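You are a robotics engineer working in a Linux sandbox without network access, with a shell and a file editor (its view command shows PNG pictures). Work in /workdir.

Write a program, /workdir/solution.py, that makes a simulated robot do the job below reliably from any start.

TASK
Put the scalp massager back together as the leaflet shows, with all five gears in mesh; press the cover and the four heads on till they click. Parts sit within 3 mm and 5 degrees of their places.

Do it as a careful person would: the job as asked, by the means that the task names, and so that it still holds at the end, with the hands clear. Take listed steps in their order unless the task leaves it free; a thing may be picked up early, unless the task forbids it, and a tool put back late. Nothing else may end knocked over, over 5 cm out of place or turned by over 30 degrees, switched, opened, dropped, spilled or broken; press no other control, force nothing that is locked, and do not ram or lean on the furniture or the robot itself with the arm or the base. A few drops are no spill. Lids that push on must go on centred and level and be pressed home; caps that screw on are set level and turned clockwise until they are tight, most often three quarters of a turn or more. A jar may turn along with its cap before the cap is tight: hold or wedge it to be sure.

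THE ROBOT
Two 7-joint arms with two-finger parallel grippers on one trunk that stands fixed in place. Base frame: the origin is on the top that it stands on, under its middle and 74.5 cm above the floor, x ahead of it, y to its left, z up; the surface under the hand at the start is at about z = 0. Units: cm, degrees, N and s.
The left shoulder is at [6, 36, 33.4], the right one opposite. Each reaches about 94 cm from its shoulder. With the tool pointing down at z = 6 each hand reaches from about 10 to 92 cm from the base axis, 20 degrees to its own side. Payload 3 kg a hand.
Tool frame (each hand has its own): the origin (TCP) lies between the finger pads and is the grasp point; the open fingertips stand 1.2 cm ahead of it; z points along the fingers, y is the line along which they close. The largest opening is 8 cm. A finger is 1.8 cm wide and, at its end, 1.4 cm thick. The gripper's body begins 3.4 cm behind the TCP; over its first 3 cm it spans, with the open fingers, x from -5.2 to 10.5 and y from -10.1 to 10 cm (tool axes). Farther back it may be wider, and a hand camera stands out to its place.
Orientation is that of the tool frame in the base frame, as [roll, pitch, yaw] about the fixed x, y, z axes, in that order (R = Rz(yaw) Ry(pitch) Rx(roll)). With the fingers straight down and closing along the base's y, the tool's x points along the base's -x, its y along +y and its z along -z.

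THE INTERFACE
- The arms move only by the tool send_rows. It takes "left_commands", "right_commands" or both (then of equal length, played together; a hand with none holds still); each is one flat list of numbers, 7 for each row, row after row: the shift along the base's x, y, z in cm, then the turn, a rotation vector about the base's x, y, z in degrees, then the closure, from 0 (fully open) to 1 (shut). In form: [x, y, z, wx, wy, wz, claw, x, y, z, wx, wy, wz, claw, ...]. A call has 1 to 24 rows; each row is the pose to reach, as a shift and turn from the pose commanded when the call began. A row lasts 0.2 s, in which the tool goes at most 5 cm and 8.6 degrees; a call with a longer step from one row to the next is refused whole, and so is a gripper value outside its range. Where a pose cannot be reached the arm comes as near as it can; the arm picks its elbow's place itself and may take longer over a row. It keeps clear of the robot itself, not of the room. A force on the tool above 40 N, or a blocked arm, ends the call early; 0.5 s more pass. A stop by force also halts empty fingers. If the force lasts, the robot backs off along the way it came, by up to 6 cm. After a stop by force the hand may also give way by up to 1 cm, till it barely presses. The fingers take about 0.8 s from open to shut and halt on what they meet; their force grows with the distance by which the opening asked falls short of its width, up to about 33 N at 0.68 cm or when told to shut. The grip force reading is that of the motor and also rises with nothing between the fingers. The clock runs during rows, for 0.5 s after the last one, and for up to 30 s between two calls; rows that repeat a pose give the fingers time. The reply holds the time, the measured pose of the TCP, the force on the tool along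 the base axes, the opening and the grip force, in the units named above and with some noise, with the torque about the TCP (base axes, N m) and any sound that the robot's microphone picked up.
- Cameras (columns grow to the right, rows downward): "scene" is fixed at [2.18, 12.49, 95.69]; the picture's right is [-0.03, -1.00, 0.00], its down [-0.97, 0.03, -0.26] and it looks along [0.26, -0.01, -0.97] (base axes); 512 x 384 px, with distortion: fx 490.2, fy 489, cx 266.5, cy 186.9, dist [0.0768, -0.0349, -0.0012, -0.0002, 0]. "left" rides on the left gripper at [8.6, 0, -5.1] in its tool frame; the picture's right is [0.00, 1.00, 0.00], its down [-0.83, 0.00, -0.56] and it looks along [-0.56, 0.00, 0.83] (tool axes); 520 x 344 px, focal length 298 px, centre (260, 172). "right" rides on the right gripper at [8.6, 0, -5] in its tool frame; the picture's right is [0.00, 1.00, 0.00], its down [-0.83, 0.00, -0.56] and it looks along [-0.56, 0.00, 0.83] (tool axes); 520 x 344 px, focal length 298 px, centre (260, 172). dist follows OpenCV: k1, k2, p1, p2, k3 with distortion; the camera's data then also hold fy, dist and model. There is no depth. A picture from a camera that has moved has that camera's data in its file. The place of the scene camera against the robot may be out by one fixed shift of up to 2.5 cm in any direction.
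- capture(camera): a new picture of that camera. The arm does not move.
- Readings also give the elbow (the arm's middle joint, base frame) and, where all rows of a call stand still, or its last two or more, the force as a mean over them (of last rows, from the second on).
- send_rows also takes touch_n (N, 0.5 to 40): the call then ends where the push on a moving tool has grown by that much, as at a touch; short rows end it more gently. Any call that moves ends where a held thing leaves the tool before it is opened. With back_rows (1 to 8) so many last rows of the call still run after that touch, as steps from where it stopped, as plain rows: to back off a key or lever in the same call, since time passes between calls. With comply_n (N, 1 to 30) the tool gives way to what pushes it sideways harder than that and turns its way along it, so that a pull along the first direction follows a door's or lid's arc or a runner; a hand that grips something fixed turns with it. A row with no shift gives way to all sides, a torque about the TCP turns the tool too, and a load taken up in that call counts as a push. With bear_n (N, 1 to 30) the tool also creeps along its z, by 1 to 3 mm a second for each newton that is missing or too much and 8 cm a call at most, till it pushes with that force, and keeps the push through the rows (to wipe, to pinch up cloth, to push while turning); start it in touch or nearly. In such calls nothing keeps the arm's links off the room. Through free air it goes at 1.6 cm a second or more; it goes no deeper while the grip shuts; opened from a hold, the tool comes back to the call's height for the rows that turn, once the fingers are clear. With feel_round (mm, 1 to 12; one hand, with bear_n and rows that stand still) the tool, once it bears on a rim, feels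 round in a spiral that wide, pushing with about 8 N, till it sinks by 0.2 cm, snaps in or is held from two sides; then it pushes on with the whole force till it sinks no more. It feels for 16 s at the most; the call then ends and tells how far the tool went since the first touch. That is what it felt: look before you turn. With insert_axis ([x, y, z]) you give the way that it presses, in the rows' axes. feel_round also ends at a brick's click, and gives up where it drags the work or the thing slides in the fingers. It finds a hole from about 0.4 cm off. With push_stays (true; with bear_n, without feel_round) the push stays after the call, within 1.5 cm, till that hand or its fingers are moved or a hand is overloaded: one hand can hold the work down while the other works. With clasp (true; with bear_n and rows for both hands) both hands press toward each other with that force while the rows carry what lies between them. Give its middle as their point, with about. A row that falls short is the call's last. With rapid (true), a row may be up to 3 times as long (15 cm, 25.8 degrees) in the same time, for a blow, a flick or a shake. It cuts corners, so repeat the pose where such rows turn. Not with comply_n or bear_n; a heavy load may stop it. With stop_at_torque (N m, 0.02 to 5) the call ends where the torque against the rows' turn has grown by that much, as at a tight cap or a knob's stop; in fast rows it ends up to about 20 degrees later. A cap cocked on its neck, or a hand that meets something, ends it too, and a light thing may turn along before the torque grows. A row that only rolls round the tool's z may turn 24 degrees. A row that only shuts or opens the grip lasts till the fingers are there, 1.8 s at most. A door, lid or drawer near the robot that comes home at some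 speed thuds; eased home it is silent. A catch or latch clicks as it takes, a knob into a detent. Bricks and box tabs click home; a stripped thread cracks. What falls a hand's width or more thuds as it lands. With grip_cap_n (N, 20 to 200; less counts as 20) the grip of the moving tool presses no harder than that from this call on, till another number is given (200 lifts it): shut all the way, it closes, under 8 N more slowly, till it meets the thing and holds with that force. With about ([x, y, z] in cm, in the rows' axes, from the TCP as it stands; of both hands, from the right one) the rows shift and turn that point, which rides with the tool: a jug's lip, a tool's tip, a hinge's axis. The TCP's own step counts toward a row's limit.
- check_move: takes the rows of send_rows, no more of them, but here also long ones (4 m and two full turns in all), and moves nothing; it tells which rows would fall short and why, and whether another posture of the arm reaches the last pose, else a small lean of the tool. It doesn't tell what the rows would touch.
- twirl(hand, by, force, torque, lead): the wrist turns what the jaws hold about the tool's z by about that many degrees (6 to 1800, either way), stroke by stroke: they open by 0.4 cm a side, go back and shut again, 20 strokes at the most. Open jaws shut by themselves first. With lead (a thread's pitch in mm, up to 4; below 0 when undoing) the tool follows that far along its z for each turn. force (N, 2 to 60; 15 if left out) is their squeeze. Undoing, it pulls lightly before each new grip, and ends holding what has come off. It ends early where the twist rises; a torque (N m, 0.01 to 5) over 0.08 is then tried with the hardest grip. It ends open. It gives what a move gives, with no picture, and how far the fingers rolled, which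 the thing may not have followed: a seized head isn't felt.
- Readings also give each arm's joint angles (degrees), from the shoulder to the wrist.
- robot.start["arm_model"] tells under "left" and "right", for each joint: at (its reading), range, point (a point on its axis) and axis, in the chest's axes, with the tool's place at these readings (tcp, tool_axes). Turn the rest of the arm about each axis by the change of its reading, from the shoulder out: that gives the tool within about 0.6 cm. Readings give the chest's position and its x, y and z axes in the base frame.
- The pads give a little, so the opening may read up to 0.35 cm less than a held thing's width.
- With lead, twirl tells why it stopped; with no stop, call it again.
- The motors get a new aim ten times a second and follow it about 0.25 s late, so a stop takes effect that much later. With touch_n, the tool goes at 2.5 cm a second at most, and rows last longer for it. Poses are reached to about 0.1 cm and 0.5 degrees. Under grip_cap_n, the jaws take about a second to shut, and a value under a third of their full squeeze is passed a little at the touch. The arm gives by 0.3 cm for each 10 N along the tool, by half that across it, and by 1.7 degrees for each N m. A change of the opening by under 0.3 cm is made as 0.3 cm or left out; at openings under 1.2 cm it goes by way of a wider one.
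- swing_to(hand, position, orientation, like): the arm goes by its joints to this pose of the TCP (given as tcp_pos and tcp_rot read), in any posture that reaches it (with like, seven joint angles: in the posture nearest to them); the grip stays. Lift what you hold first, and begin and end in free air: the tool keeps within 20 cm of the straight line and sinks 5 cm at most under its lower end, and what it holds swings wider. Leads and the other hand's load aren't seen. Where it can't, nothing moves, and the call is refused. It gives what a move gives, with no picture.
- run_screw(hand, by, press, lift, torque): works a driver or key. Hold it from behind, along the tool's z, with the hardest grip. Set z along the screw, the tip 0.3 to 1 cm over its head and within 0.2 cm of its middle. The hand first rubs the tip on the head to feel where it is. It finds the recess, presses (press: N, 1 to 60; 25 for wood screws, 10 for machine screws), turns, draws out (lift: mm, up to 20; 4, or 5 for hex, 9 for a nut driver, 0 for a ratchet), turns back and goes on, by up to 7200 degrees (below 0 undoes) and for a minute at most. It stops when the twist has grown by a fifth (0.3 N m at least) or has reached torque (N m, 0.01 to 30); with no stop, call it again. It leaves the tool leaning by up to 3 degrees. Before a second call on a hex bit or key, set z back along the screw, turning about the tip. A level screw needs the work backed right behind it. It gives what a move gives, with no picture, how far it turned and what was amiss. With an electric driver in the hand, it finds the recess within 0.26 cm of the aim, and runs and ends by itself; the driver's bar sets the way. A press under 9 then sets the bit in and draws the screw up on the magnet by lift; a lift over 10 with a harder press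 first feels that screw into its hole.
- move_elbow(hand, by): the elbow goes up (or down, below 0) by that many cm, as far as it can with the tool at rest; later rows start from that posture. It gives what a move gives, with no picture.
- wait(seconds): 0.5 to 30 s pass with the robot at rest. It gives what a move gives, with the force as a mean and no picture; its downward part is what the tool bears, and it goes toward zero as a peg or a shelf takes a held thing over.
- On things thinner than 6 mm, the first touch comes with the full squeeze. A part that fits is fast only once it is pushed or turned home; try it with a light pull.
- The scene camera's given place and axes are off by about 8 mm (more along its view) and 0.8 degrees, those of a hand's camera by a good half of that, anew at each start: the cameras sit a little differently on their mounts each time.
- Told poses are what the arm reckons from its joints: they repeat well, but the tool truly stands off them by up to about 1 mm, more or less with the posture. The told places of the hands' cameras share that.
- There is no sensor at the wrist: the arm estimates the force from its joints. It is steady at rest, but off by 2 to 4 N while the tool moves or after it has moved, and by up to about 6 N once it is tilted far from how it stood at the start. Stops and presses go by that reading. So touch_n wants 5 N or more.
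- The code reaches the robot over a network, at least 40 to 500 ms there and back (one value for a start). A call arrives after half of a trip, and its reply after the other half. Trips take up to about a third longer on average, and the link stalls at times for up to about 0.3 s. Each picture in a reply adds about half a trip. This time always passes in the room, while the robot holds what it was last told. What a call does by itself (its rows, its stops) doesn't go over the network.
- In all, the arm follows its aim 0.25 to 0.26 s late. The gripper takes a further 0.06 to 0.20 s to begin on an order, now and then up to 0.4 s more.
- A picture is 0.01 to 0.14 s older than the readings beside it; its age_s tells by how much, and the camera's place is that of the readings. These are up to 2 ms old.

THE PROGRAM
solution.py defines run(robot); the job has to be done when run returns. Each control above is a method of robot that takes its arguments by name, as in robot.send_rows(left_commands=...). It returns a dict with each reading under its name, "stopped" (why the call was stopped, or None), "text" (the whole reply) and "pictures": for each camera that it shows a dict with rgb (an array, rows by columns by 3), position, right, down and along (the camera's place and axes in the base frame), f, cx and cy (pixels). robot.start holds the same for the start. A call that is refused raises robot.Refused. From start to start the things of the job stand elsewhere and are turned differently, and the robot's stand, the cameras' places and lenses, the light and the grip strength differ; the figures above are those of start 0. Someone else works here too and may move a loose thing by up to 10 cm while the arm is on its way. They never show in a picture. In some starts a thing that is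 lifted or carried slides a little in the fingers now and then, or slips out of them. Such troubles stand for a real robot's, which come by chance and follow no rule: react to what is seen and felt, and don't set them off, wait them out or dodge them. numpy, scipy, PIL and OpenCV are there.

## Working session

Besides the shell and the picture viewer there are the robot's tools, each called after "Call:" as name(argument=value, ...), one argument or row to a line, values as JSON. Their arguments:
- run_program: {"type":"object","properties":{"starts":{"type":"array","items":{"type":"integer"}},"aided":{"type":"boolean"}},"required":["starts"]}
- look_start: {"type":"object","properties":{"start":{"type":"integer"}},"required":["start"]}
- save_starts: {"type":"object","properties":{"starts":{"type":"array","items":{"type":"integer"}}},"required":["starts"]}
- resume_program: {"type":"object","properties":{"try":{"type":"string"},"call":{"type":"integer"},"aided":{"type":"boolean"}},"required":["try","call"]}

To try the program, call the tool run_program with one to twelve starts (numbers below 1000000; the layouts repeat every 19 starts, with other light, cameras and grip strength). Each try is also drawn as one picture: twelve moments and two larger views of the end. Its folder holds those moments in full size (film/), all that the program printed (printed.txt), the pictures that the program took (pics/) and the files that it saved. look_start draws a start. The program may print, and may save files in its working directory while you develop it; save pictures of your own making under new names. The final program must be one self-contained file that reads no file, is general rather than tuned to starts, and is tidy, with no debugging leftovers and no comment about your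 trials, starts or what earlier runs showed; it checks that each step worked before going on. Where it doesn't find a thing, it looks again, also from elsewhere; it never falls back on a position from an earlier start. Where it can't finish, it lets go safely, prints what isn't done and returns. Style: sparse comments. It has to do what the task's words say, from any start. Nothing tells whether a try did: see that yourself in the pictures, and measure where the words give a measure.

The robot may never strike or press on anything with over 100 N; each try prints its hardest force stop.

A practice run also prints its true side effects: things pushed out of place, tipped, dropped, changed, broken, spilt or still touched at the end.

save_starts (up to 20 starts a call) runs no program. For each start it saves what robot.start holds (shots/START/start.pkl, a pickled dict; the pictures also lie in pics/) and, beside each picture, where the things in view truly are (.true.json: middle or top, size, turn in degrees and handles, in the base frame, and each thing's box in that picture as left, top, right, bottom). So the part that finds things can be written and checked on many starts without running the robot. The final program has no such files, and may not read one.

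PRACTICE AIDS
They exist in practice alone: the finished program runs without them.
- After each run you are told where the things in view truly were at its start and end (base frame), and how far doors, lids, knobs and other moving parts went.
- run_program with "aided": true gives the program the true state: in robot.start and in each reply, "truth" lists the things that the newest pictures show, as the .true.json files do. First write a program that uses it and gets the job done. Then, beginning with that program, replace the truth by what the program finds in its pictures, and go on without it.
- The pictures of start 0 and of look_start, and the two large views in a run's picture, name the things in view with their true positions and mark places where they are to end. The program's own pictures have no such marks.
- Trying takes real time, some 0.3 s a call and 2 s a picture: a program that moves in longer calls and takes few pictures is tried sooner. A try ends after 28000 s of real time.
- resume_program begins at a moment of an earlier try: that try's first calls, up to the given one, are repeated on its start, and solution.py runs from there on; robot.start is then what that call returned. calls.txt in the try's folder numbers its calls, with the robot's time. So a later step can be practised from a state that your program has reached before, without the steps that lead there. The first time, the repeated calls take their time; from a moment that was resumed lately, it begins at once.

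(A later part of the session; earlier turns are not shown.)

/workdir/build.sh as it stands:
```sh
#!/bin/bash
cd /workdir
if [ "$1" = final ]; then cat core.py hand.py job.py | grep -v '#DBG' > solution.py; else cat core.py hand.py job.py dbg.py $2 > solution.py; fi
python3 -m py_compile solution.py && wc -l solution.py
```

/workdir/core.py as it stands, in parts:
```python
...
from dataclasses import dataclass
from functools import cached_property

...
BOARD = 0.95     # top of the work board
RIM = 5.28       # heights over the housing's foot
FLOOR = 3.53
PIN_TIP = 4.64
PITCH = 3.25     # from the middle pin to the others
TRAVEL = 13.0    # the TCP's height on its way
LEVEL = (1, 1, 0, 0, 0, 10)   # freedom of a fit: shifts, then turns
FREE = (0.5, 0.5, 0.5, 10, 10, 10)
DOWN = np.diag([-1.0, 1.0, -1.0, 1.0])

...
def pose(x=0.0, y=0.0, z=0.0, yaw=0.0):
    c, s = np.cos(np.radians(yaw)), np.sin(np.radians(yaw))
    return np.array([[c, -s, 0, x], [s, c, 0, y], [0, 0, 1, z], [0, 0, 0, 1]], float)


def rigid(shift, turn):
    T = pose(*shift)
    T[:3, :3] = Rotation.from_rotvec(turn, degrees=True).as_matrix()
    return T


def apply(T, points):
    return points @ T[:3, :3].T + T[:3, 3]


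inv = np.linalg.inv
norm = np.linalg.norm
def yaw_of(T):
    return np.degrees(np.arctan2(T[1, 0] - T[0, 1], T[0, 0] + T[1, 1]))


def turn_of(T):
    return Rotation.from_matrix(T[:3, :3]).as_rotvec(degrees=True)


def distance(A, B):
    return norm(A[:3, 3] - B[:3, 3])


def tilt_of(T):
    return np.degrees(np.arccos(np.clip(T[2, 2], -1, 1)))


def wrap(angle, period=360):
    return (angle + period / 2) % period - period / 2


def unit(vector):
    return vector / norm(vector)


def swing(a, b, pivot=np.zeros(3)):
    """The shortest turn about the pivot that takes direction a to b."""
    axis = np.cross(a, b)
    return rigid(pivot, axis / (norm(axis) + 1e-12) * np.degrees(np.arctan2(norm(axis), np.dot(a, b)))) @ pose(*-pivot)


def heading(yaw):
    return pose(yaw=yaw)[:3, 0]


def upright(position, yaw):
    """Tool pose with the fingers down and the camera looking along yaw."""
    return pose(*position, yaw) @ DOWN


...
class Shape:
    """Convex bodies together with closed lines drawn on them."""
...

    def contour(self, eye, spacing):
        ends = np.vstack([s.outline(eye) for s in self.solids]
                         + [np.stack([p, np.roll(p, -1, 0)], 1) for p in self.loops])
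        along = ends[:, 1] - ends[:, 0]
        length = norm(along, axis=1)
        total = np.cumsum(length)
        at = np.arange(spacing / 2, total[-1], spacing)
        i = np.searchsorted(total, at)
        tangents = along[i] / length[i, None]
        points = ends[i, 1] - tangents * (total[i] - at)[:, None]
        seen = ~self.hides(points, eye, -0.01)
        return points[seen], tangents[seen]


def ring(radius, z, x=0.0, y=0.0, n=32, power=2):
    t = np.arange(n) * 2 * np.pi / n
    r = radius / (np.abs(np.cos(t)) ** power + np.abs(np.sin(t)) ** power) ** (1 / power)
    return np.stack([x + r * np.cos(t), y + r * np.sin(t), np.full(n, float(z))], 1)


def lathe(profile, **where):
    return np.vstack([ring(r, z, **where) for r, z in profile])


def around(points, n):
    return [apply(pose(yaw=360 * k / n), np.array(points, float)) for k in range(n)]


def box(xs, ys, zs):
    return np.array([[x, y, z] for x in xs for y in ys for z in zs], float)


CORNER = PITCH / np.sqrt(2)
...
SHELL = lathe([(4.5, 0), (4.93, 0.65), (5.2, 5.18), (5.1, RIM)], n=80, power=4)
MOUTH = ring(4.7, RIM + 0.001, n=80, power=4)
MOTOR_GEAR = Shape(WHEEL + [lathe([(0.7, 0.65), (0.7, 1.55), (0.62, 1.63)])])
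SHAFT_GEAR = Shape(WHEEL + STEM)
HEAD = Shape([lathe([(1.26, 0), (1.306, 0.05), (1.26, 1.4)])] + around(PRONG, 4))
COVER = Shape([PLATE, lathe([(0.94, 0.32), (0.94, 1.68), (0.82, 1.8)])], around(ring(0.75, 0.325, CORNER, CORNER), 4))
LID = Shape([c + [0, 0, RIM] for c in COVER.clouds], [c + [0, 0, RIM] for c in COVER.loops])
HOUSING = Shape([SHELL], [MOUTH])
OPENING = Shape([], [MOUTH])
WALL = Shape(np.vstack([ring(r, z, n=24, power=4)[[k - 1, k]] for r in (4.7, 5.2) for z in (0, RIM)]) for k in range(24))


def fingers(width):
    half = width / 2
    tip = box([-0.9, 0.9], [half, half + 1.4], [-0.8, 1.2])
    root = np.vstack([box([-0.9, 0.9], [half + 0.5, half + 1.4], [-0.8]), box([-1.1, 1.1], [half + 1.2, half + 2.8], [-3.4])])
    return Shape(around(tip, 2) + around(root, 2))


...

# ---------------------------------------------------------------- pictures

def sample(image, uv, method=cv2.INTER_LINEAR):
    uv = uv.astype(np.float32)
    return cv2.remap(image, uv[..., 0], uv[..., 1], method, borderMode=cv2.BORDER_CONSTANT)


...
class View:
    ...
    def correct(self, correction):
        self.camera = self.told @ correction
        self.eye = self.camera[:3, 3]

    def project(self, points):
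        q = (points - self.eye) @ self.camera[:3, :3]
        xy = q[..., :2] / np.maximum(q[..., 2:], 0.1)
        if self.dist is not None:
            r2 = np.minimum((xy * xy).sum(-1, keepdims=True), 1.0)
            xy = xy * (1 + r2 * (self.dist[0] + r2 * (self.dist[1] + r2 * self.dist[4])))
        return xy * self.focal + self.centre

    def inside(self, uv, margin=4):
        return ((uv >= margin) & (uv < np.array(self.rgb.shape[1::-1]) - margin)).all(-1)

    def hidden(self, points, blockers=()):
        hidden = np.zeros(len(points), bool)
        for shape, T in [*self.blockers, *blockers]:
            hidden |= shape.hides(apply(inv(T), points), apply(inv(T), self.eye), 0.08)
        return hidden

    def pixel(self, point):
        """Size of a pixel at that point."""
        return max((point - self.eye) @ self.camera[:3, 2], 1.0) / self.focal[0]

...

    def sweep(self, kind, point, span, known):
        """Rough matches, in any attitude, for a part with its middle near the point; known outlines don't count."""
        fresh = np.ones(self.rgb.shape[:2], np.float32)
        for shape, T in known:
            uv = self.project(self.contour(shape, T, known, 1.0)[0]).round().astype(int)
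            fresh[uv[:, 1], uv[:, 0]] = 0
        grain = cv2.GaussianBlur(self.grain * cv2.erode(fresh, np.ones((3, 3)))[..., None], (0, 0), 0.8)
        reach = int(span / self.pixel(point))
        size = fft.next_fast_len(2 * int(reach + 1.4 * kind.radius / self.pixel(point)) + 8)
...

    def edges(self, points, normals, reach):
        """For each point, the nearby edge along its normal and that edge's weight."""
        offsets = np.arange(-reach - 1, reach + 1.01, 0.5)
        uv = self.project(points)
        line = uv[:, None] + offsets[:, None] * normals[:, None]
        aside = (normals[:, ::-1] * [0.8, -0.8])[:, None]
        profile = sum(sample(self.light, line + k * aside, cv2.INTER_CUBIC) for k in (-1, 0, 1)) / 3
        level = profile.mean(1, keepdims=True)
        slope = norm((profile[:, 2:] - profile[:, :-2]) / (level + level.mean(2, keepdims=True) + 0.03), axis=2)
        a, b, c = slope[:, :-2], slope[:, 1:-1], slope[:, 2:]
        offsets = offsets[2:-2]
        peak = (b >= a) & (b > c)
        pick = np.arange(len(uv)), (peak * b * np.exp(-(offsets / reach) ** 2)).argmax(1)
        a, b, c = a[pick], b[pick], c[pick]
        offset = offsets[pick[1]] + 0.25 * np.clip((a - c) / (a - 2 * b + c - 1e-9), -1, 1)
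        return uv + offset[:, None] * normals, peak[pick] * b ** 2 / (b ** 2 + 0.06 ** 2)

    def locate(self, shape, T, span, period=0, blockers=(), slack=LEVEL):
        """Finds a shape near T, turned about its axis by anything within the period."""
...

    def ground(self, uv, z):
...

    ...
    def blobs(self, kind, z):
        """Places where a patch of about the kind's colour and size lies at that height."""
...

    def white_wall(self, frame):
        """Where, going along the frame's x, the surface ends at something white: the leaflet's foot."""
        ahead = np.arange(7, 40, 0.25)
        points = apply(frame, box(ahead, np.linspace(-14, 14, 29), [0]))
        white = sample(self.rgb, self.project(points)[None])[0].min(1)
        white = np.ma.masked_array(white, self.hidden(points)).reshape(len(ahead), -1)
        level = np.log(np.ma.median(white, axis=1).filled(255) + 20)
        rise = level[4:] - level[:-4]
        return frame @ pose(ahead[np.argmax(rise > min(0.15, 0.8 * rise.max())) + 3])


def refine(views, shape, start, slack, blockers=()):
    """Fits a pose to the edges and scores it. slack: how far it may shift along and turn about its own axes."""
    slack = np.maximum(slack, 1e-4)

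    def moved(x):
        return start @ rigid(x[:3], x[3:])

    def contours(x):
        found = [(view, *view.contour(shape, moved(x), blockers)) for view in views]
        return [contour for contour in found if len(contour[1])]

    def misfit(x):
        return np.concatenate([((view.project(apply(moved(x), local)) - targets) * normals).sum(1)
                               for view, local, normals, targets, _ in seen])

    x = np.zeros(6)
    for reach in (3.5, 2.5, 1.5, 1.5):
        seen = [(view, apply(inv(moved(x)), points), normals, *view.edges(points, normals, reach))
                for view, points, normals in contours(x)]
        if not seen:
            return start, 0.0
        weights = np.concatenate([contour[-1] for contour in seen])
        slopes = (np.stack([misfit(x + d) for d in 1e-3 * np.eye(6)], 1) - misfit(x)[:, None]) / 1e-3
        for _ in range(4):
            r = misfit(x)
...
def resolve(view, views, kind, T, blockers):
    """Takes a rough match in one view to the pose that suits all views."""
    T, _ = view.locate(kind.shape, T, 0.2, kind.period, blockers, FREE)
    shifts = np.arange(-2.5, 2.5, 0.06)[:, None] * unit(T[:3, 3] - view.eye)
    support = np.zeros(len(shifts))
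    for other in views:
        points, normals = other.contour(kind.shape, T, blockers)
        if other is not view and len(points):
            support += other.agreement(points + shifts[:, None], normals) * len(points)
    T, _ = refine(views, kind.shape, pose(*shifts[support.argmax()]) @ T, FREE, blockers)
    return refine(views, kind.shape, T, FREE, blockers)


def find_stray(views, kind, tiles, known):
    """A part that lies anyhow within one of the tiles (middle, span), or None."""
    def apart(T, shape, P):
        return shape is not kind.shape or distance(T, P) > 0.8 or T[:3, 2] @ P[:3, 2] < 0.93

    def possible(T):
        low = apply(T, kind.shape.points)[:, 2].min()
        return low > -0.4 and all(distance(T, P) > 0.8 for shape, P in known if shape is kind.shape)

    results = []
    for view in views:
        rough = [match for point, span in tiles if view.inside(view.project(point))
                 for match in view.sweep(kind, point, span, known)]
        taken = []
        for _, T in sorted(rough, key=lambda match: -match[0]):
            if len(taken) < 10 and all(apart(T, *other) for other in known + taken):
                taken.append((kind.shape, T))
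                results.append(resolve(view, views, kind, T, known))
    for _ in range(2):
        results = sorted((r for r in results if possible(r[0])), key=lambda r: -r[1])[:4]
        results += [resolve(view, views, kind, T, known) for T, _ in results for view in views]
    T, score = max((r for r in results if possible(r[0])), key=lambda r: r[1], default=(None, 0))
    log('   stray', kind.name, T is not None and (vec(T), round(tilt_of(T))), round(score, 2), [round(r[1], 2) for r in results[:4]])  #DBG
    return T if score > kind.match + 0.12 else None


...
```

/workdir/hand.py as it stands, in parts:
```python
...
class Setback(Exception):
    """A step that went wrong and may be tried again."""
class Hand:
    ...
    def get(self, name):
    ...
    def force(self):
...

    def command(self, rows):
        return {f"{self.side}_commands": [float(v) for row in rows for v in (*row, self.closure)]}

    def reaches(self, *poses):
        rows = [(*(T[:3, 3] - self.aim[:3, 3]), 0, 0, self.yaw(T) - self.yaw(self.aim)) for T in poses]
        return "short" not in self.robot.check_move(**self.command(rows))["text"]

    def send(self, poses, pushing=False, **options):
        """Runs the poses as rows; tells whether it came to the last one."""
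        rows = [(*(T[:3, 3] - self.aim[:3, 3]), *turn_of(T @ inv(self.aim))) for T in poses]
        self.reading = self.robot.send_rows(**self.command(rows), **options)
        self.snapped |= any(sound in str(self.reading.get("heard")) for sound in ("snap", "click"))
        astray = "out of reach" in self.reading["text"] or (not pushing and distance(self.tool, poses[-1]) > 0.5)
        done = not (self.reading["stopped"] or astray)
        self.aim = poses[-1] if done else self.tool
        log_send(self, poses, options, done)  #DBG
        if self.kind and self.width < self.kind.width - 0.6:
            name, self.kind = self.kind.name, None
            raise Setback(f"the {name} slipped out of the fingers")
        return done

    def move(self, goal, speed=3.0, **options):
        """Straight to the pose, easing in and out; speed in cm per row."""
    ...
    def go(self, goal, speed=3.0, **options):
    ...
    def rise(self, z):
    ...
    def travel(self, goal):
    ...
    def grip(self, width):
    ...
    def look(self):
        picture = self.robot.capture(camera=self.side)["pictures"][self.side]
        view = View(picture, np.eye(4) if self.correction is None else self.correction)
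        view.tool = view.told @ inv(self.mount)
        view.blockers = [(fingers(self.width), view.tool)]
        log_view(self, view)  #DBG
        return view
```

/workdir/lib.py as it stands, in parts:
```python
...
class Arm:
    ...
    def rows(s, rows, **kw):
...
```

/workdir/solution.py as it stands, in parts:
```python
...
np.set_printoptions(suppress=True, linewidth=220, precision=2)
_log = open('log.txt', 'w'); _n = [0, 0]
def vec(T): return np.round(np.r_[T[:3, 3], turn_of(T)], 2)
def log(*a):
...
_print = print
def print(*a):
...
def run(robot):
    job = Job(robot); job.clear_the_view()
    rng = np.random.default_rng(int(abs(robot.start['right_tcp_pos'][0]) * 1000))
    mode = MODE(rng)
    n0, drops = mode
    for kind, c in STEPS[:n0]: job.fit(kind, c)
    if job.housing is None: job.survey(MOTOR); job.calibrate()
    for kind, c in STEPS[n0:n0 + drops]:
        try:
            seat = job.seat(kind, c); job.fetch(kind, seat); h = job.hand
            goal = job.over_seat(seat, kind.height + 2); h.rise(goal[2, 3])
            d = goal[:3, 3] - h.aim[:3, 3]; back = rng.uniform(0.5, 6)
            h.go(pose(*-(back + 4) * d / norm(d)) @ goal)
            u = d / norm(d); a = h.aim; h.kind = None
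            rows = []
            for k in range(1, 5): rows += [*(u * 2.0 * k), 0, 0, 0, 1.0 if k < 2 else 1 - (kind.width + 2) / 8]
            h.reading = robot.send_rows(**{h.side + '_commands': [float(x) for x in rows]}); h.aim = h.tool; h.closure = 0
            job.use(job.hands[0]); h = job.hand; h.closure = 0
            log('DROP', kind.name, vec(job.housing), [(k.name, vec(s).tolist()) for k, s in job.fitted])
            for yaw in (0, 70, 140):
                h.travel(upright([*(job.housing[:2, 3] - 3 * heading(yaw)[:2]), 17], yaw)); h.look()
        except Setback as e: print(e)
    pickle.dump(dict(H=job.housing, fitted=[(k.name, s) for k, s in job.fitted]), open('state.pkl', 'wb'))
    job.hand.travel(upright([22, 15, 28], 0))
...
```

```bash
cd /workdir && export OMP_NUM_THREADS=1 OPENBLAS_NUM_THREADS=1 && python3 - <<'E'
s=open('core.py').read()
def rep(a,b):
    global s
    assert s.count(a)==1,(a,s.count(a)); s=s.replace(a,b)
rep("from functools import cached_property","from functools import cached_property, lru_cache")
rep('''def upright(position, yaw):
    """Tool pose with the fingers down and the camera looking along yaw."""
    return pose(*position, yaw) @ DOWN
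''','''def pitched(angle):
    return rigid([0, 0, 0], [0, angle, 0])


def upright(position, yaw, lean=0):
    """Tool pose with the fingers down and the camera looking along yaw; a lean raises the camera's side."""
    return pose(*position, yaw) @ pitched(lean) @ DOWN
''')
rep('''    def contour(self, eye, spacing):
        ends =''','''    def gap(self, points):
        """How far the nearest point keeps from it; below zero inside."""
        return min((points @ s.planes[:, :3].T + s.planes[:, 3]).max(1).min(initial=9) for s in self.solids)

    def contour(self, eye, spacing):
        ends =''')
rep('''OPENING = Shape([], [MOUTH])
''','''CLOSED = Shape([SHELL, *LID.clouds], LID.loops)
OPENING = Shape([], [MOUTH])
''')
a=s.index("def fingers(width)"); b=s.index("# ---------------------------------------------------------------- pictures")
s=s[:a]+'''SIDES = np.vstack([ring(r, z, n=96, power=4) for r, z in ((5, 2), (5.1, 3), (5.15, 4), (5.2, 5.2), (4.7, RIM), (4.7, 4.4))])
DECK = box(np.linspace(-4.2, 4.2, 22), np.linspace(-4.2, 4.2, 22), [0])
PINS = np.vstack([ring(0.3, PIN_TIP, n=6), *around(ring(0.3, PIN_TIP, CORNER, CORNER, 6), 4)])

PALM = [box([-3, 3], [-10, 10], [-3.4, -12]), box([-5.2, 10.5], [-2.5, 2.5], [-3.4, -12])]
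WRIST = lathe([(7, -12), (7, -20), (7, -30)], n=8)


def fingers(width):
    half = width / 2
    tip = box([-0.9, 0.9], [half, half + 1.4], [-0.8, 1.2])
    root = np.vstack([box([-0.9, 0.9], [half + 0.5, half + 1.4], [-0.8]), box([-1.1, 1.1], [half + 1.2, half + 2.8], [-3.4])])
    return around(tip, 2) + around(root, 2)


@lru_cache
def gripper(width):
    return Shape(fingers(width) + PALM)


@dataclass(frozen=True, eq=False)
class Kind:
    name: str
    shape: Shape
    colour: str
    match: float        # least score of a sighting
    period: float       # its symmetry about its axis
    radius: float
    height: float
    holds: tuple = ()   # heights on its axis where the fingers can take it, with its width there
    grasp: float = 0    # height of the TCP over its foot when it is taken to be fitted
    entry: float = 0    # how far over its seat it meets its pin or peg
    catch: float = 0    # how far over its seat its catch begins

    @property
    def width(self):
        return self.holds[0][1]


BODY = Kind("housing", HOUSING, "teal", 0.5, 90, 6.0, RIM)
MOTOR = Kind("motor gear", MOTOR_GEAR, "yellow", 0.22, 30, 1.8, 1.63, ((1.3, 1.4), (0.33, 3.6)), 2.03, 1.11)
SHAFT = Kind("shaft gear", SHAFT_GEAR, "white", 0.22, 30, 1.8, 3.45, ((1.75, 1.3), (2.3, 1.3), (3.3, 0.8), (0.33, 3.6)), 2.55, 1.11)
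TOP = Kind("cover", COVER, "white", 0.55, 90, 6.0, 1.8, ((1.4, 1.88),), 1.72, 1.72, 0.2)
PRONGS = Kind("head", HEAD, "pink", 0.35, 90, 1.35, 2.89, ((0.9, 2.62), (1.5, 2.62), (2.3, 2.35)), 1.6, 1.07, 0.6)


'''+s[b:]
a=s.index("    def sweep(self"); b=s.index("    def edges(self")
s=s[:a]+'''    def fresh_grain(self, known, blur):
        """The picture's edges without the outlines of known things."""
        fresh = np.ones(self.rgb.shape[:2], np.float32)
        for shape, T in known:
            points, _ = self.contour(shape, T, [other for other in known if other[1] is not T], 1.0)
            u, v = self.project(points).round().astype(int).T
            fresh[v, u] = 0
        return cv2.GaussianBlur(self.grain * cv2.erode(fresh, np.ones((2, 2)))[..., None], (0, 0), blur)

    def sweep(self, kind, point, span, known):
        """Rough matches, in any attitude, for a part with its middle within span of the point."""
        step = max(1.0, kind.radius / self.pixel(point) / 26)
        cell = step * self.pixel(point)
        size = fft.next_fast_len(int(2 * (span + 1.4 * kind.radius) / cell) + 8)
        ticks = np.arange(size) - size // 2
        grid, centre = np.dstack(np.meshgrid(ticks, ticks)), self.project(point)
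        patch = centre + step * grid
        tint, levels = self.tint(kind)
        allowed = (sample(tint, patch) > levels[0]) & (np.abs(grid).max(2) * cell <= span)
        if allowed.sum() < 30:
            return []
        spectrum = fft.fft2(sample(self.fresh_grain(known, 0.8 * step), patch).view(np.complex64)[..., 0])
        ray = unit(point - self.eye)
        rolls = [rigid(point, roll * ray) @ pose(*-point) for roll in range(0, 360, 12)]
        places, matches = patch[allowed], []
        for pitch, spin in product(range(6, 180, 12), range(0, kind.period, 15)):
            T = pose(*point) @ swing(UP, -ray) @ pitched(pitch) @ pose(z=-kind.height / 2, yaw=spin)
            local, tangents = kind.shape.contour(apply(inv(T), self.eye), 2 * cell)
            for R in rolls @ T:
                points = apply(R, local)
                normals, _ = self.normals(points, tangents @ R[:3, :3].T)
                u, v = ((self.project(points) - centre) / step).round().astype(int).T % size
                stencil = np.zeros((size, size), np.complex64)
                stencil[v, u] = (normals @ [1, 1j]) ** 2 / len(points)
                scores = fft.ifft2(spectrum * fft.fft2(stencil).conj()).real[allowed]
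                matches.append((scores.max(), places[scores.argmax()], R))
        matches.sort(key=lambda match: -match[0])
        return [(score, swing(ray, self.ground(uv, 0) - self.eye, self.eye) @ R) for score, uv, R in matches[:30]]

'''+s[b:]
rep("from functools import cached_property, lru_cache\n","from functools import cached_property, lru_cache\nfrom itertools import product\n")
rep("DOWN = np.diag","UP = np.array([0.0, 0.0, 1.0])\nDOWN = np.diag")
rep("def refine(views, shape, start, slack, blockers=()):","def refine(views, shape, start, slack, blockers=(), coarse=1.0):")
rep("    for reach in (3.5, 2.5, 1.5, 1.5):","    for reach in (3.5 * coarse, 2.5 * coarse, 1.5 * coarse, 1.5):")
rep('''    T, _ = view.locate(kind.shape, T, 0.2, kind.period, blockers, FREE)
''','''    if kind.radius > 3:
        T, _ = refine([view], kind.shape, T, FREE, blockers, coarse=4)
    T, _ = view.locate(kind.shape, T, 0.2, min(kind.period, 30), blockers, FREE)
''')
rep("        return low > -0.4 and all(","        return low > -0.4 and all(")
rep("    return T if score > kind.match + 0.12 else None","    return T if score > np.clip(kind.match + 0.08, 0, 0.45) else None")
open('core.py','w').write(s)

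s=open('hand.py').read()
rep('''        rows = [(*(T[:3, 3] - self.aim[:3, 3]), 0, 0, self.yaw(T) - self.yaw(self.aim)) for T in poses]
        return''','''        rows = []
        for T in poses:
            turn = turn_of(T @ inv(self.aim))
            ways = turn, turn - 360 * turn / (norm(turn) + 1e-9)
            swept = (self.yaw(T) - self.yaw(self.aim)) * UP
            rows.append((*(T[:3, 3] - self.aim[:3, 3]), *min(ways, key=lambda way: norm(way - swept))))
        return''')
rep('''        if self.kind and self.width < self.kind.width - 0.6:
''','''        if self.kind and self.width < 0.25:
''')
rep('''    def command(self, rows):''','''    def turns_to(self, T):
        return -35 < -self.sign * self.yaw(T) < 230

    def command(self, rows):''')
rep("view.blockers = [(fingers(self.width), view.tool)]\n","view.blockers = [(Shape(fingers(self.width)), view.tool)]\n")
open('hand.py','w').write(s)
E
sed -i 's/(fingers(r\[.w.\]),v.tool)/(Shape(fingers(r["w"])),v.tool)/' t4.py
cat > job.py <<'E'
# ---------------------------------------------------------------- what is where

STEPS = [(MOTOR, 0), *((SHAFT, k) for k in range(4)), (TOP, 0), *((PRONGS, k) for k in range(4))]
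LOOKOUTS = [(22, 15, 0), (25, 27, 10), (25, 2, -10), (34, 15, 0)]


def standing(T):
    return tilt_of(T) < 6 and abs(T[2, 3] - BOARD) < 0.35


def standoff(tool):
    """The pose from which the hand goes in along its fingers."""
    height = TRAVEL + 0.08 * tilt_of(tool @ DOWN)
    return tool @ pose(z=-max((height - tool[2, 3]) / -tool[2, 2], 7))


class Bench:
    """What the robot has seen of the housing, the parts and the leaflet."""

    def __init__(self):
        self.housing = None
        self.leaflet = None
        self.loose = []     # kind and pose of what lies about
        self.fitted = {}    # by step: the pose, in the housing's frame, of what is in place
        self.phase = 0.0    # the yaw at which a shaft gear meshes
        self.spots = []     # places where parts have stood on the board
        self.doubted = []   # places that need a closer look than the first

    @property
    def todo(self):
        return [step for step in STEPS if step not in self.fitted]

    @property
    def covered(self):
        return (TOP, 0) in self.fitted

    @property
    def mark(self):
        return LID if self.covered else OPENING

    def missing(self, kind):
        return sum(k is kind for k, _ in self.todo) - sum(k is kind for k, _ in self.loose)

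    def seat(self, kind, corner):
        place = PITCH * heading(45 + 90 * corner)[:2]
        return {MOTOR: pose(z=FLOOR, yaw=15 - self.phase), SHAFT: pose(*place, FLOOR, self.phase),
                TOP: pose(z=RIM), PRONGS: pose(*place, RIM + 0.65)}[kind]

    def built(self, housing, without=None):
        """The gears and heads that stand in and on the housing."""
        return [(step[0].shape, housing @ seat) for step, seat in self.fitted.items() if step not in (without, (TOP, 0))]

    def known(self, without=None):
        return [(CLOSED if self.covered else WALL, self.housing), *self.built(self.housing),
                *((kind.shape, T) for kind, T in self.loose if T is not without)]

    def obstacles(self, without=None):
        fixed = [SIDES, DECK + (RIM + 0.32) * UP, LID.points] if self.covered else [SIDES, DECK + FLOOR * UP, PINS]
        return np.vstack([apply(self.housing, np.vstack(fixed)), *(apply(T, shape.points) for shape, T in self.known(without)[1:])])

    def clearance(self, tool, width, obstacles, floor=BOARD):
        """How far the hand keeps from the obstacles; below zero if it meets the floor or the leaflet."""
        shape = gripper(round(width, 1))
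        corners = np.vstack([*shape.clouds, WRIST])
        ahead, _, up = apply(inv(self.leaflet), np.vstack([apply(T, corners) for T in (tool, standoff(tool))])).T
        if up.min() + BOARD < floor + 0.15 or (ahead - 0.3 * up)[up < 29].max() > -1:
            return -1.0
        local = apply(inv(tool), obstacles)
        return shape.gap(local[local[:, 2] < 2.7])

    def in_front(self, point):
        return self.leaflet is None or apply(inv(self.leaflet), np.append(point[:2], 0))[0] < 0

    def find_housing(self, view):
        places = view.blobs(BODY, BOARD) + (view.blobs(TOP, BOARD + RIM) if self.covered else [])
        starts = [(pose(*place, BOARD), 0) for place in places if self.in_front(place)]
        before = pose() if self.housing is None else self.housing
        best, found = BODY.match - 0.1 * self.covered, None
        for T, credit in starts + [(before, 0.15)] * (self.housing is not None):
            T, score = view.locate(CLOSED if self.covered else HOUSING, T, 4, 90)
            if score + credit > best:
                best, found = score + credit, T
        log('   find_housing', found is not None and vec(found), round(best, 2))  #DBG
        if found is None:
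            return False
        self.housing = pose(*found[:3, 3], yaw_of(before) + wrap(yaw_of(found) - yaw_of(before), 90))
        self.track_housing(view)
        return True

    def track_housing(self, view, blockers=()):
        T, score = view.locate(self.mark, self.housing, 1.0, 0, [*self.built(self.housing), *blockers])
        log('   housing', vec(T), round(score, 2))  #DBG
        seen = score > (0.35 if self.covered else 0.6)
        if seen:
            self.housing = T
        return seen

    def find_parts(self, view):
        """Adds what stands upright on the board; gives the places and kinds of patches that stay unexplained."""
        blockers, odd = [(HOUSING, self.housing), *self.built(self.housing)], []
        for kind in (MOTOR, SHAFT, TOP, PRONGS):
            places = filter(self.in_front, view.blobs(kind, BOARD)) if self.missing(kind) else []
            finds = [view.locate(kind.shape, pose(*place, BOARD), 1 + 0.3 * kind.radius, kind.period, blockers) for place in places]
            for T, score in sorted(finds, key=lambda find: -find[1]):
                taken = [(self.housing, 6), *((P, 2.4) for _, P in self.loose)]
                if any(norm(T[:2, 3] - P[:2, 3]) < radius for P, radius in taken):
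                    continue
                if score > kind.match and self.missing(kind) and all(distance(T, P) > 1.5 for P in self.doubted):
                    self.loose.append((kind, T))
                    self.spots.append(T[:2, 3])
                else:
                    odd.append((kind, T))
        return odd

    def find_stray(self, views, kind, place):
        span = 1.5 * max(kind.radius, 1.8)
        ticks = [k * span for k in (-2.7, -0.9, 0.9, 2.7) if abs(k) * span < 9]
        tiles = []
        for point in box(ticks, ticks, [0]) + apply(inv(self.housing), place) * [1, 1, 0]:
            out = np.abs(point).max()
            heights = [RIM + 0.3 * kind.radius + 1.3 * self.covered] * bool(out - span < 4) + [1.4] * bool(out + span > 6.5)
            tiles += [(apply(self.housing, point + z * UP), span) for z in heights]
        T = find_stray(views, kind, tiles, self.known())
        if T is None or not self.in_front(T[:3, 3]):
            return False
        if standing(T):
            T, _ = refine(views, kind.shape, pose(*T[:2, 3], BOARD, yaw_of(T)), LEVEL, self.known())
        self.loose.append((kind, T))
        return True

    def sits(self, view, step):
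        """Checks by sight that a part is in its place, and notes how it is turned."""
        kind, seat = step[0], self.seat(*step)
        blockers = self.built(self.housing, step) + ([] if kind.catch else [(WALL, self.housing)])
        T, _ = view.locate(kind.shape, self.housing @ seat, 0.6, kind.period, blockers)
        T, score = refine([view], kind.shape, T, (0.5, 0.5, 0.3, 3, 3, 10), blockers)
        off = inv(self.housing @ seat) @ T
        log('   inspect', vec(off), round(score, 2), kind.name, step[1])  #DBG
        if score < max(kind.match, 0.3) or norm(off[:3, 3]) > 0.4 or tilt_of(off) > 5:
            return False
        turn = wrap(yaw_of(off), kind.period)
        self.fitted[step] = seat @ pose(yaw=turn)
        self.phase += {MOTOR: -turn, SHAFT: turn}.get(kind, 0)
        return not kind.catch or abs(turn) < 5

    def unseated(self, views, steps):
        """Those of the parts that no view shows in their places."""
        for view in views:
            self.track_housing(view)
            steps = [step for step in steps if not self.sits(view, step)]
            if not steps:
                break
        return steps


# ---------------------------------------------------------------- the job

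@dataclass
class Grasp:
    tool: np.ndarray
    width: float
    cost: float
    opening: float = 0


def any_grasps(kind, part):
    """Ways to take a part however it lies; cheaper where it can be stood up afterwards."""
    spins = [pose(yaw=a) for a in range(0, 360, 10)]
    ways = [(pose(z=z) @ pitched(a) @ pose(z=back) @ DOWN, width, 0.2 * rank + 0.3 * back)
            for rank, (z, width) in enumerate(kind.holds) for a in range(-180, 180, 8) for back in (0, 0.4, 0.8)]
    if not kind.catch:
        by_faces = [np.array([[0, 0, -1, 2.05], [-k, 0, 0, 0], [0, k, 0, 0.33], [0, 0, 0, 1]]) for k in (1, -1)]
        ways += [(T, 0.65, 0.6) for T in by_faces]
    for (T, width, cost), spin in product(ways, spins):
        tool = part @ spin @ T
        if tool[2, 2] < -0.7 and abs(tool[2, 1]) < 0.45 and gripper(round(width + 0.3, 1)).gap(apply(inv(T), kind.shape.points)) > 0.05:
            yield Grasp(tool, width, cost + 0.01 * tilt_of(tool @ DOWN) + 0.02 * max(0, tilt_of(T @ DOWN) - 70))


class Job:
    def __init__(self, robot):
        self.hands = [Hand(robot, "right"), Hand(robot, "left")]
        self.hand = self.hands[0]
        self.bench = Bench()
        self.trouble = None     # where the hand was at the last setback

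    # ---- arms

    def clear_the_view(self):
        for hand in self.hands[::-1]:
            hand.rise(36)
            hand.move(upright([32, 58 if hand.side == "left" else 15, 36], 0))

    def use(self, hand):
        """Parks the other hand."""
        if hand is self.hand:
            return
        self.hand.rise(TRAVEL)
        gate = upright([40, 36, 30], 0)
        if hand.side == "left":
            self.hand.go(upright([28, 0, 28], 0))
            self.hand.go(upright([32, -25, 35], 0))
            self.hand = hand
            hand.go(gate)
        else:
            self.hand.go(gate)
            self.hand.go(upright([32, 58, 35], 0))
            self.hand = hand

    # ---- looking

    def lookouts(self):
        hand = self.hand
        for x, y, yaw in LOOKOUTS:
            goal = upright([x, y, 28], yaw)
            hand.rise(TRAVEL)
            if hand.reaches(goal) and hand.move(goal):
                view = hand.look()
                if hand.kind:
                    view.blockers.append((hand.kind.shape, view.tool @ hand.held))
                yield view

    def circle(self, place):
        """Up to three steep views of a place from different sides."""
        hand, count = self.hand, 0
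        hand.closure = 0.0
        for yaw in (-25, 90, 205, 150, 30, 60, 0):
            goal = upright([*place[:2, 3], 17], -hand.sign * yaw, 18)
            hand.rise(TRAVEL + 1)
            if count < 3 and self.bench.clearance(goal, 8, np.zeros((0, 3))) > 0 and hand.reaches(goal) and hand.move(goal):
                count += 1
                yield hand.look()

    def calibrate(self):
        hand, bench, views = self.hand, self.bench, []
        for yaw, aside in ((0, 3), (0, -3), (70, 0), (140, 0)):
            yaw *= -hand.sign
            hand.travel(upright([*(bench.housing[:2, 3] + aside * heading(yaw + 90)[:2]), TRAVEL], yaw))
            view = hand.look()
            view.blockers += bench.built(bench.housing) + [(kind.shape, T) for kind, T in bench.loose]
            T = view.search(bench.mark, [pose(z=z) @ bench.housing for z in np.arange(-1.6, 1.7, 0.2)], 2)
            for _ in range(2):
                T, score = refine([view], bench.mark, T, (1, 1, 0.5, 0.5, 0.5, 10))
            if score < (0.4 if bench.covered else 0.6):
                raise Setback("the housing is not where it was")
            views.append((view, T))
        correction, housing, error = calibrate(views, bench.mark, pose(*T[:2, 3], BOARD, yaw_of(T)))
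        log('cal', hand.side, vec(correction), vec(housing), round(error, 2))  #DBG
        if error > 0.5 or norm(correction[:3, 3]) > 2:
            raise Setback("the views of the housing do not agree")
        hand.correction, bench.housing = correction, housing

    def survey(self):
        """Finds the housing and the loose parts, and checks the gears that are in."""
        bench = self.bench
        self.use(self.hands[0])
        hand, found, odd = self.hand, False, []
        hand.closure, bench.loose = 0.0, []
        for view in self.lookouts():
            found = found or bench.find_housing(view)
            if not found:
                continue
            if hand.correction is None:
                self.calibrate()
                view.correct(hand.correction)
            if bench.leaflet is None:
                bench.leaflet = view.white_wall(bench.housing, [(HOUSING, bench.housing)])
            odd += bench.find_parts(view)
            log('survey', vec(bench.housing), 'leaflet', vec(bench.leaflet), [(k.name[0], *T[:2, 3].round(1).tolist()) for k, T in bench.loose])  #DBG
            if not any(bench.missing(kind) for kind, _ in STEPS):
                break
        if not found:
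            raise Setback("no housing is to be seen")
        views = []
        if bench.missing(bench.todo[0][0]) or (bench.fitted and not bench.covered):
            views = list(self.circle(bench.housing))
            if not bench.covered:
                self.check_gears(views)
        self.search(bench.todo[0][0], views, odd)

    def check_gears(self, views):
        """Takes gears that have left their pins off the record and notes any that has fallen onto one."""
        bench = self.bench
        were_in = list(bench.fitted)
        out = bench.unseated(views, were_in + [step for step in bench.todo if bench.missing(step[0]) and not step[0].catch])
        return [bench.fitted.pop(step) for step in out if step in were_in]

    def search(self, kind, views, odd):
        """Looks closely for parts that have fallen over or lie in, on or behind the housing."""
        bench = self.bench
        for view in views:
            odd += bench.find_parts(view)
        last = bench.housing if self.trouble is None else self.trouble
        places = [bench.housing]
        for T in [last, *(T for k, T in odd if k is kind)]:
            if all(norm(T[:2, 3] - P[:2, 3]) > 8 for P in places):
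                places.append(T)
        for place in sorted(places, key=lambda T: norm(T[:2, 3] - last[:2, 3]))[:4]:
            if bench.missing(kind):
                close = views if place is bench.housing else list(self.circle(place))
                while len(close) > 1 and bench.missing(kind) and bench.find_stray(close, kind, place[:3, 3]):
                    pass

    def sight_held(self, view):
        """Follows the part in the fingers: it may have turned, sunk or tilted."""
        hand = self.hand
        kind, before = hand.kind, view.tool @ hand.held
        turns = np.arange(-kind.period / 2, kind.period / 2, 5)
        best = -1.0
        for depths, slack, doubt in (([0], LEVEL, 0), ([-0.15, -0.4, -0.7], (0.5, 0.5, 0.5, 0, 0, 10), 0.05), ([0, -0.3], FREE, 0.12)):
            T = view.search(kind.shape, [before @ pose(z=z, yaw=a) for a in turns for z in depths], 0.5)
            for _ in range(2):
                T, score = refine([view], kind.shape, T, slack)
            if score - doubt > best:
                best, found = score - doubt, T
        log('   held', vec(DOWN @ inv(view.tool) @ found), round(best, 2), 'w', hand.width)  #DBG
        if best < 0.8 * kind.match:
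            raise Setback(f"the {kind.name} is not seen to sit well in the fingers")
        hand.held = inv(view.tool) @ found

    # ---- taking a part

    def stance(self, hand, kind, seat):
        """The tool's yaw at the seat: the fingers close across the line to the middle."""
        across = 0 if kind is TOP else 135 if kind is MOTOR else -hand.sign * np.degrees(np.arctan2(seat[1, 3], seat[0, 3])) % 180
        return yaw_of(self.bench.housing) - hand.sign * across

    def direct_grasps(self, hand, kind, part, seat):
        """Ways to take a standing part so that it can be fitted at once."""
        stance = self.stance(hand, kind, seat)
        ideal = stance + yaw_of(part) - yaw_of(self.bench.housing @ seat)
        for turn in np.arange(0, 360, 7.5):
            tool = upright(part[:3, 3] + kind.grasp * UP, ideal + turn)
            mismatch = abs(wrap(turn, kind.period))
            if mismatch < 16:
                yield Grasp(tool, kind.width, mismatch * (0.3 if kind is TOP else 0.05) + 0.002 * abs(hand.yaw(tool) - stance))

    def choose(self, hand, grasps, part, floor):
        """The best grasp that is clear and within the hand's reach, or None."""
        obstacles, clear = self.bench.obstacles(part), []
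        for grasp in grasps:
            gap = self.bench.clearance(grasp.tool, grasp.width + 0.7, obstacles, floor) if hand.turns_to(grasp.tool) else 0
            if gap > 0.08:
                grasp.opening = grasp.width + np.clip(2 * gap - 0.3, 0.7, 2)
                clear.append((grasp.cost - 2 * min(gap, 0.5) - 0.5 * min(gap, 2), gap, grasp))
        tried = []
        for cost, gap, grasp in sorted(clear, key=lambda choice: choice[0]):
            tool = grasp.tool
            if len(tried) < 20 and all(norm(turn_of(tool @ inv(T))) > 12 for T in tried):
                tried.append(tool)
                self.use(hand)
                outward = unit((tool[:3, 3] - [6, 36 * hand.sign, 0]) * [1, 1, 0])
                if hand.reaches(standoff(tool), *(pose(*k * outward) @ tool for k in (-0.7, 0.7))):
                    log('   grasp', hand.side, len(clear), len(tried), 'gap', round(gap, 2), 'cost', round(cost, 2), 'w', grasp.width, 'yaw', round(hand.yaw(tool)), 'lean', round(tilt_of(tool @ DOWN)), 'rel', round(tilt_of(inv(part) @ tool @ DOWN)))  #DBG
                    return grasp
        return None

    def plan(self, kind, seat):
        """A part, a grasp, and whether the part can go from there straight to its seat."""
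        bench = self.bench
        parts = [T for k, T in bench.loose if k is kind]
        for part in sorted(parts, key=lambda T: (standing(T), distance(T, bench.housing))):
            floor = min(BOARD, apply(part, kind.shape.points)[:, 2].min() + 0.2)
            for direct, hand in product([True, False] if standing(part) else [False], self.hands):
                grasps = self.direct_grasps(hand, kind, part, seat) if direct else any_grasps(kind, part)
                grasp = self.choose(hand, grasps, part, floor)
                if grasp:
                    return part, grasp, direct
        raise Setback(f"neither hand can get at a {kind.name}" if parts else f"no {kind.name} is to be seen")

    def fetch(self, kind, part, grasp, direct):
        hand, bench = self.hand, self.bench
        if hand.correction is None:
            self.calibrate()
        log(kind.name, hand.side, vec(part), direct)  #DBG
        tool, blockers = grasp.tool, bench.known(part)
        bench.loose = [(k, T) for k, T in bench.loose if T is not part]
        bench.doubted.append(part)
        hand.closure = 1 - grasp.opening / 8
        hand.travel(standoff(tool))
        slack = LEVEL if standing(part) else (0.1, 0.1, 0.1, 2, 2, 10)
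        for span, back in ((1.0, 2.6), (0.5, 0)):
            view = hand.look()
            found, score = view.locate(kind.shape, part, span, kind.period, blockers, slack)
            log('   found', vec(found), round(score, 2), 'moved', vec(inv(part) @ found))  #DBG
            if score < kind.match:
                raise Setback(f"the {kind.name} is not where it was")
            tool = swing(part[:3, 2], found[:3, 2], found[:3, 3]) @ pose(*(found - part)[:3, 3]) @ tool
            part = found
            lag = np.zeros(3) if back else (hand.aim - view.tool)[:3, 3]
            if not hand.move(pose(*lag) @ tool @ pose(z=-back), 0.5, touch_n=8) and (direct or back):
                raise Setback(f"the fingers met something on their way to the {kind.name}")
        before = hand.tool
        hand.grip(0)
        if not grasp.width - (0.37 if direct else 0.8) < hand.width < grasp.width + (0.15 if direct else 0.5) or hand.width < 0.3:
            hand.grip(grasp.opening)
            hand.move(standoff(hand.aim))
            raise Setback(f"the fingers did not close on the {kind.name}")
        bench.doubted.pop()
        offset = inv(before) @ part
        hand.kind = kind
        hand.held = DOWN @ pose(-offset[0, 3], 0, -offset[2, 3], yaw_of(DOWN @ offset)) if direct else offset
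        if direct:
            self.sight_held(hand.look())

    # ---- putting it aside

    def free_spots(self, kind):
        bench = self.bench
        spots = np.array(bench.spots)
        spots = np.unique(((spots[:, None] + spots) / 2).reshape(-1, 2).round(), axis=0)
        away = norm(spots - bench.housing[:2, 3], axis=1) - kind.radius
        room = np.min([norm(spots - T[:2, 3], axis=1) - k.radius for k, T in [(BODY, bench.housing), *bench.loose]], axis=0)
        merit = np.minimum(room - kind.radius, 5) - 0.3 * np.abs(away - 12) - 2 * np.maximum(10.5 - away, 0)
        best = []
        for spot in spots[np.argsort(-merit)]:
            if len(best) < 3 and all(norm(spot - other) > 3 for other in best):
                best.append(spot)
        return best

    def rest(self, opening):
        """A tool pose that has the held part on a free spot, as upright as the hand allows."""
        hand, bench = self.hand, self.bench
        obstacles, spots = bench.obstacles(), self.free_spots(hand.kind)
        righting = turn_of(swing((DOWN @ hand.held)[:3, 2], UP))
        yaws = sorted(-hand.sign * np.arange(0, 211, 30), key=lambda yaw: abs(yaw - hand.yaw(hand.aim)))
        leans = np.arange(min(norm(righting), 44), -1e-6, -6)
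        for lean, spot, yaw in product(leans, spots, yaws):
            tool = pose(yaw=yaw) @ rigid([0, 0, 0], lean * righting / (norm(righting) + 1e-9)) @ DOWN
            points = apply(tool @ hand.held, hand.kind.shape.points)
            tool = pose(*(spot - points.mean(0)[:2]), BOARD + 0.05 - points[:, 2].min()) @ tool
            for T in (tool, pose(z=0.5) @ tool):
                if bench.clearance(T, opening, obstacles) > 0.3:
                    if hand.reaches(standoff(T), T):
                        return T
                    break
        return None

    def set_down(self):
        hand = self.hand
        hand.move(standoff(hand.aim) if hand.aim[2, 3] < TRAVEL - 1 else hand.aim, 1.0)
        try:
            self.sight_held(hand.look())
        except Setback:
            pass    # the last known hold will do: the descent ends at a touch
        opening = hand.width + (3.5 if tilt_of(DOWN @ hand.held) > 45 else 1)
        tool = self.rest(opening)
        if tool is None:
            raise Setback(f"there is no room to put the {hand.kind.name} down")
        log('   set down', vec(tool @ hand.held), 'tilt', round(tilt_of(tool @ hand.held)), 'lean', round(tilt_of(tool @ DOWN)))  #DBG
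        hand.travel(standoff(tool))
        hand.go(tool @ pose(z=-2), 1.5)
        hand.move(tool, 0.3, touch_n=6)
        self.trouble = hand.tool
        hand.grip(opening)
        hand.move(standoff(hand.aim), 1.0)

    # ---- fitting it

    def over_seat(self, seat, height):
        """The tool's pose that has the held part that high over the seat."""
        hand = self.hand
        target = pose(z=height) @ self.bench.housing @ seat
        stance = self.stance(hand, hand.kind, seat)
        off = stance + np.clip(hand.yaw(hand.aim) - stance, -3, 3) - yaw_of(target @ inv(hand.held) @ DOWN)
        return target @ pose(yaw=off - wrap(off, hand.kind.period)) @ inv(hand.held)

    def misaim(self, seat, height):
        """Looks at the held part and the housing; gives the tool's pose and the pose that it should have."""
        hand = self.hand
        view = hand.look()
        self.sight_held(view)
        if not self.bench.track_housing(view, [(hand.kind.shape, view.tool @ hand.held)]):
            raise Setback("the housing is not where it was")
        return view.tool, self.over_seat(seat, height)

    def hover(self, seat, height, tolerance):
        """Lines the held part up over its seat by sight; gives the tool's true pose there."""
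        hand = self.hand
        lag = np.zeros(3)
        for _ in range(4):
            hand.go(pose(*lag) @ self.over_seat(seat, height), 2.5)
            tool, goal = self.misaim(seat, height)
            gap = self.bench.clearance(self.over_seat(seat, 0), hand.width + 0.6, self.bench.obstacles())
            log('   hover', round(height, 1), 'off', vec(pose(*-goal[:3, 3]) @ tool @ inv(goal) @ pose(*goal[:3, 3])), 'gap', round(gap, 2))  #DBG
            if gap < -0.3 or tilt_of(goal @ DOWN) > 12:
                raise Setback(f"the {hand.kind.name} has turned too far in the fingers")
            if distance(goal, tool) < tolerance and norm(turn_of(goal @ inv(tool))) < 8 * tolerance:
                return tool
            lag = (hand.aim - tool)[:3, 3]
        raise Setback(f"the {hand.kind.name} could not be lined up")

    def wiggle(self, radius):
        """Circles under a light push, so that a part that stands on an edge finds its way."""
        hand = self.hand
        twist = 0 if hand.kind is PRONGS else 1.5 if hand.kind is TOP else 6
        hand.send([pose(*radius * np.sin(np.pi * t) * heading(900 * t)[:2], -0.3) @ hand.aim @ pose(yaw=twist * np.sin(4 * np.pi * t))
                   for t in np.linspace(0, 1, 22)], pushing=True)

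    def lower(self, kind, seat):
        """Brings the held part down over its pin or pegs, as far as it goes without force."""
        hand = self.hand
        tool = self.hover(seat, kind.entry + 0.4, 0.25)
        goal = self.over_seat(seat, 0)
        home = hand.tool[2, 3] + goal[2, 3] - tool[2, 3]
        hand.go(pose(*(hand.aim - tool)[:3, 3]) @ pose(z=kind.entry + 0.2) @ goal, 0.5)
        for radius in (0.12, 0.2, 0.3, 0):
            hand.move(pose(z=home - 0.4 - hand.aim[2, 3]) @ hand.aim, 0.15, touch_n=6, pushing=True)
            log('   down', round(hand.tool[2, 3] - home, 2))  #DBG
            if hand.snapped or hand.tool[2, 3] - home < kind.catch + 0.22:
                return
            if radius:
                self.wiggle(radius)
        raise Setback(f"the {kind.name} does not go down")

    def press(self):
        hand = self.hand
        rest = hand.force
        for _ in range(25):
            push = hand.force - rest
            if hand.snapped or push[2] > 33:
                break
            hand.send([pose(*np.clip(0.01 * push[:2], -0.06, 0.06), -0.16) @ hand.aim] * 3, pushing=True)
        log('   press', push.round(1), hand.snapped, hand.tool[:3, 3].round(2))  #DBG
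        if not hand.snapped:
            raise Setback(f"the {hand.kind.name} did not click")
        if push[2] < 30:
            hand.send([pose(z=-0.15) @ hand.aim] * 3, pushing=True)

    def insert(self, step):
        hand, bench = self.hand, self.bench
        kind, seat = step[0], bench.seat(*step)
        hand.snapped = False
        hand.rise(self.over_seat(seat, kind.height + 2)[2, 3])
        self.hover(seat, kind.height + 2, 0.6)
        self.lower(kind, seat)
        if kind.catch:
            self.press()
            bench.fitted[step] = seat
        hand.kind = None
        hand.move(pose(*(hand.tool - hand.aim)[:3, 3]) @ hand.aim, pushing=True)
        hand.grip(kind.width + 0.6)
        hand.rise(TRAVEL)
        view = hand.look()
        if not bench.track_housing(view, [] if kind.catch else [(kind.shape, bench.housing @ seat)]):
            raise Setback("the housing is not where it was")
        if not bench.sits(view, step) and not kind.catch:
            raise Setback(f"the {kind.name} does not sit on its pin")

    # ---- the whole

    def advance(self):
        """Fits the next part, or only puts it where it can be taken well; tells which."""
        bench = self.bench
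        step = bench.todo[0]
        kind = step[0]
        if kind is TOP:
            self.use(self.hands[0])
            if not bench.missing(TOP) and self.check_gears(self.circle(bench.housing)):
                raise Setback("a gear has left its pin")
        part, grasp, direct = self.plan(kind, bench.seat(*step))
        self.fetch(kind, part, grasp, direct)
        if direct:
            self.insert(step)
        else:
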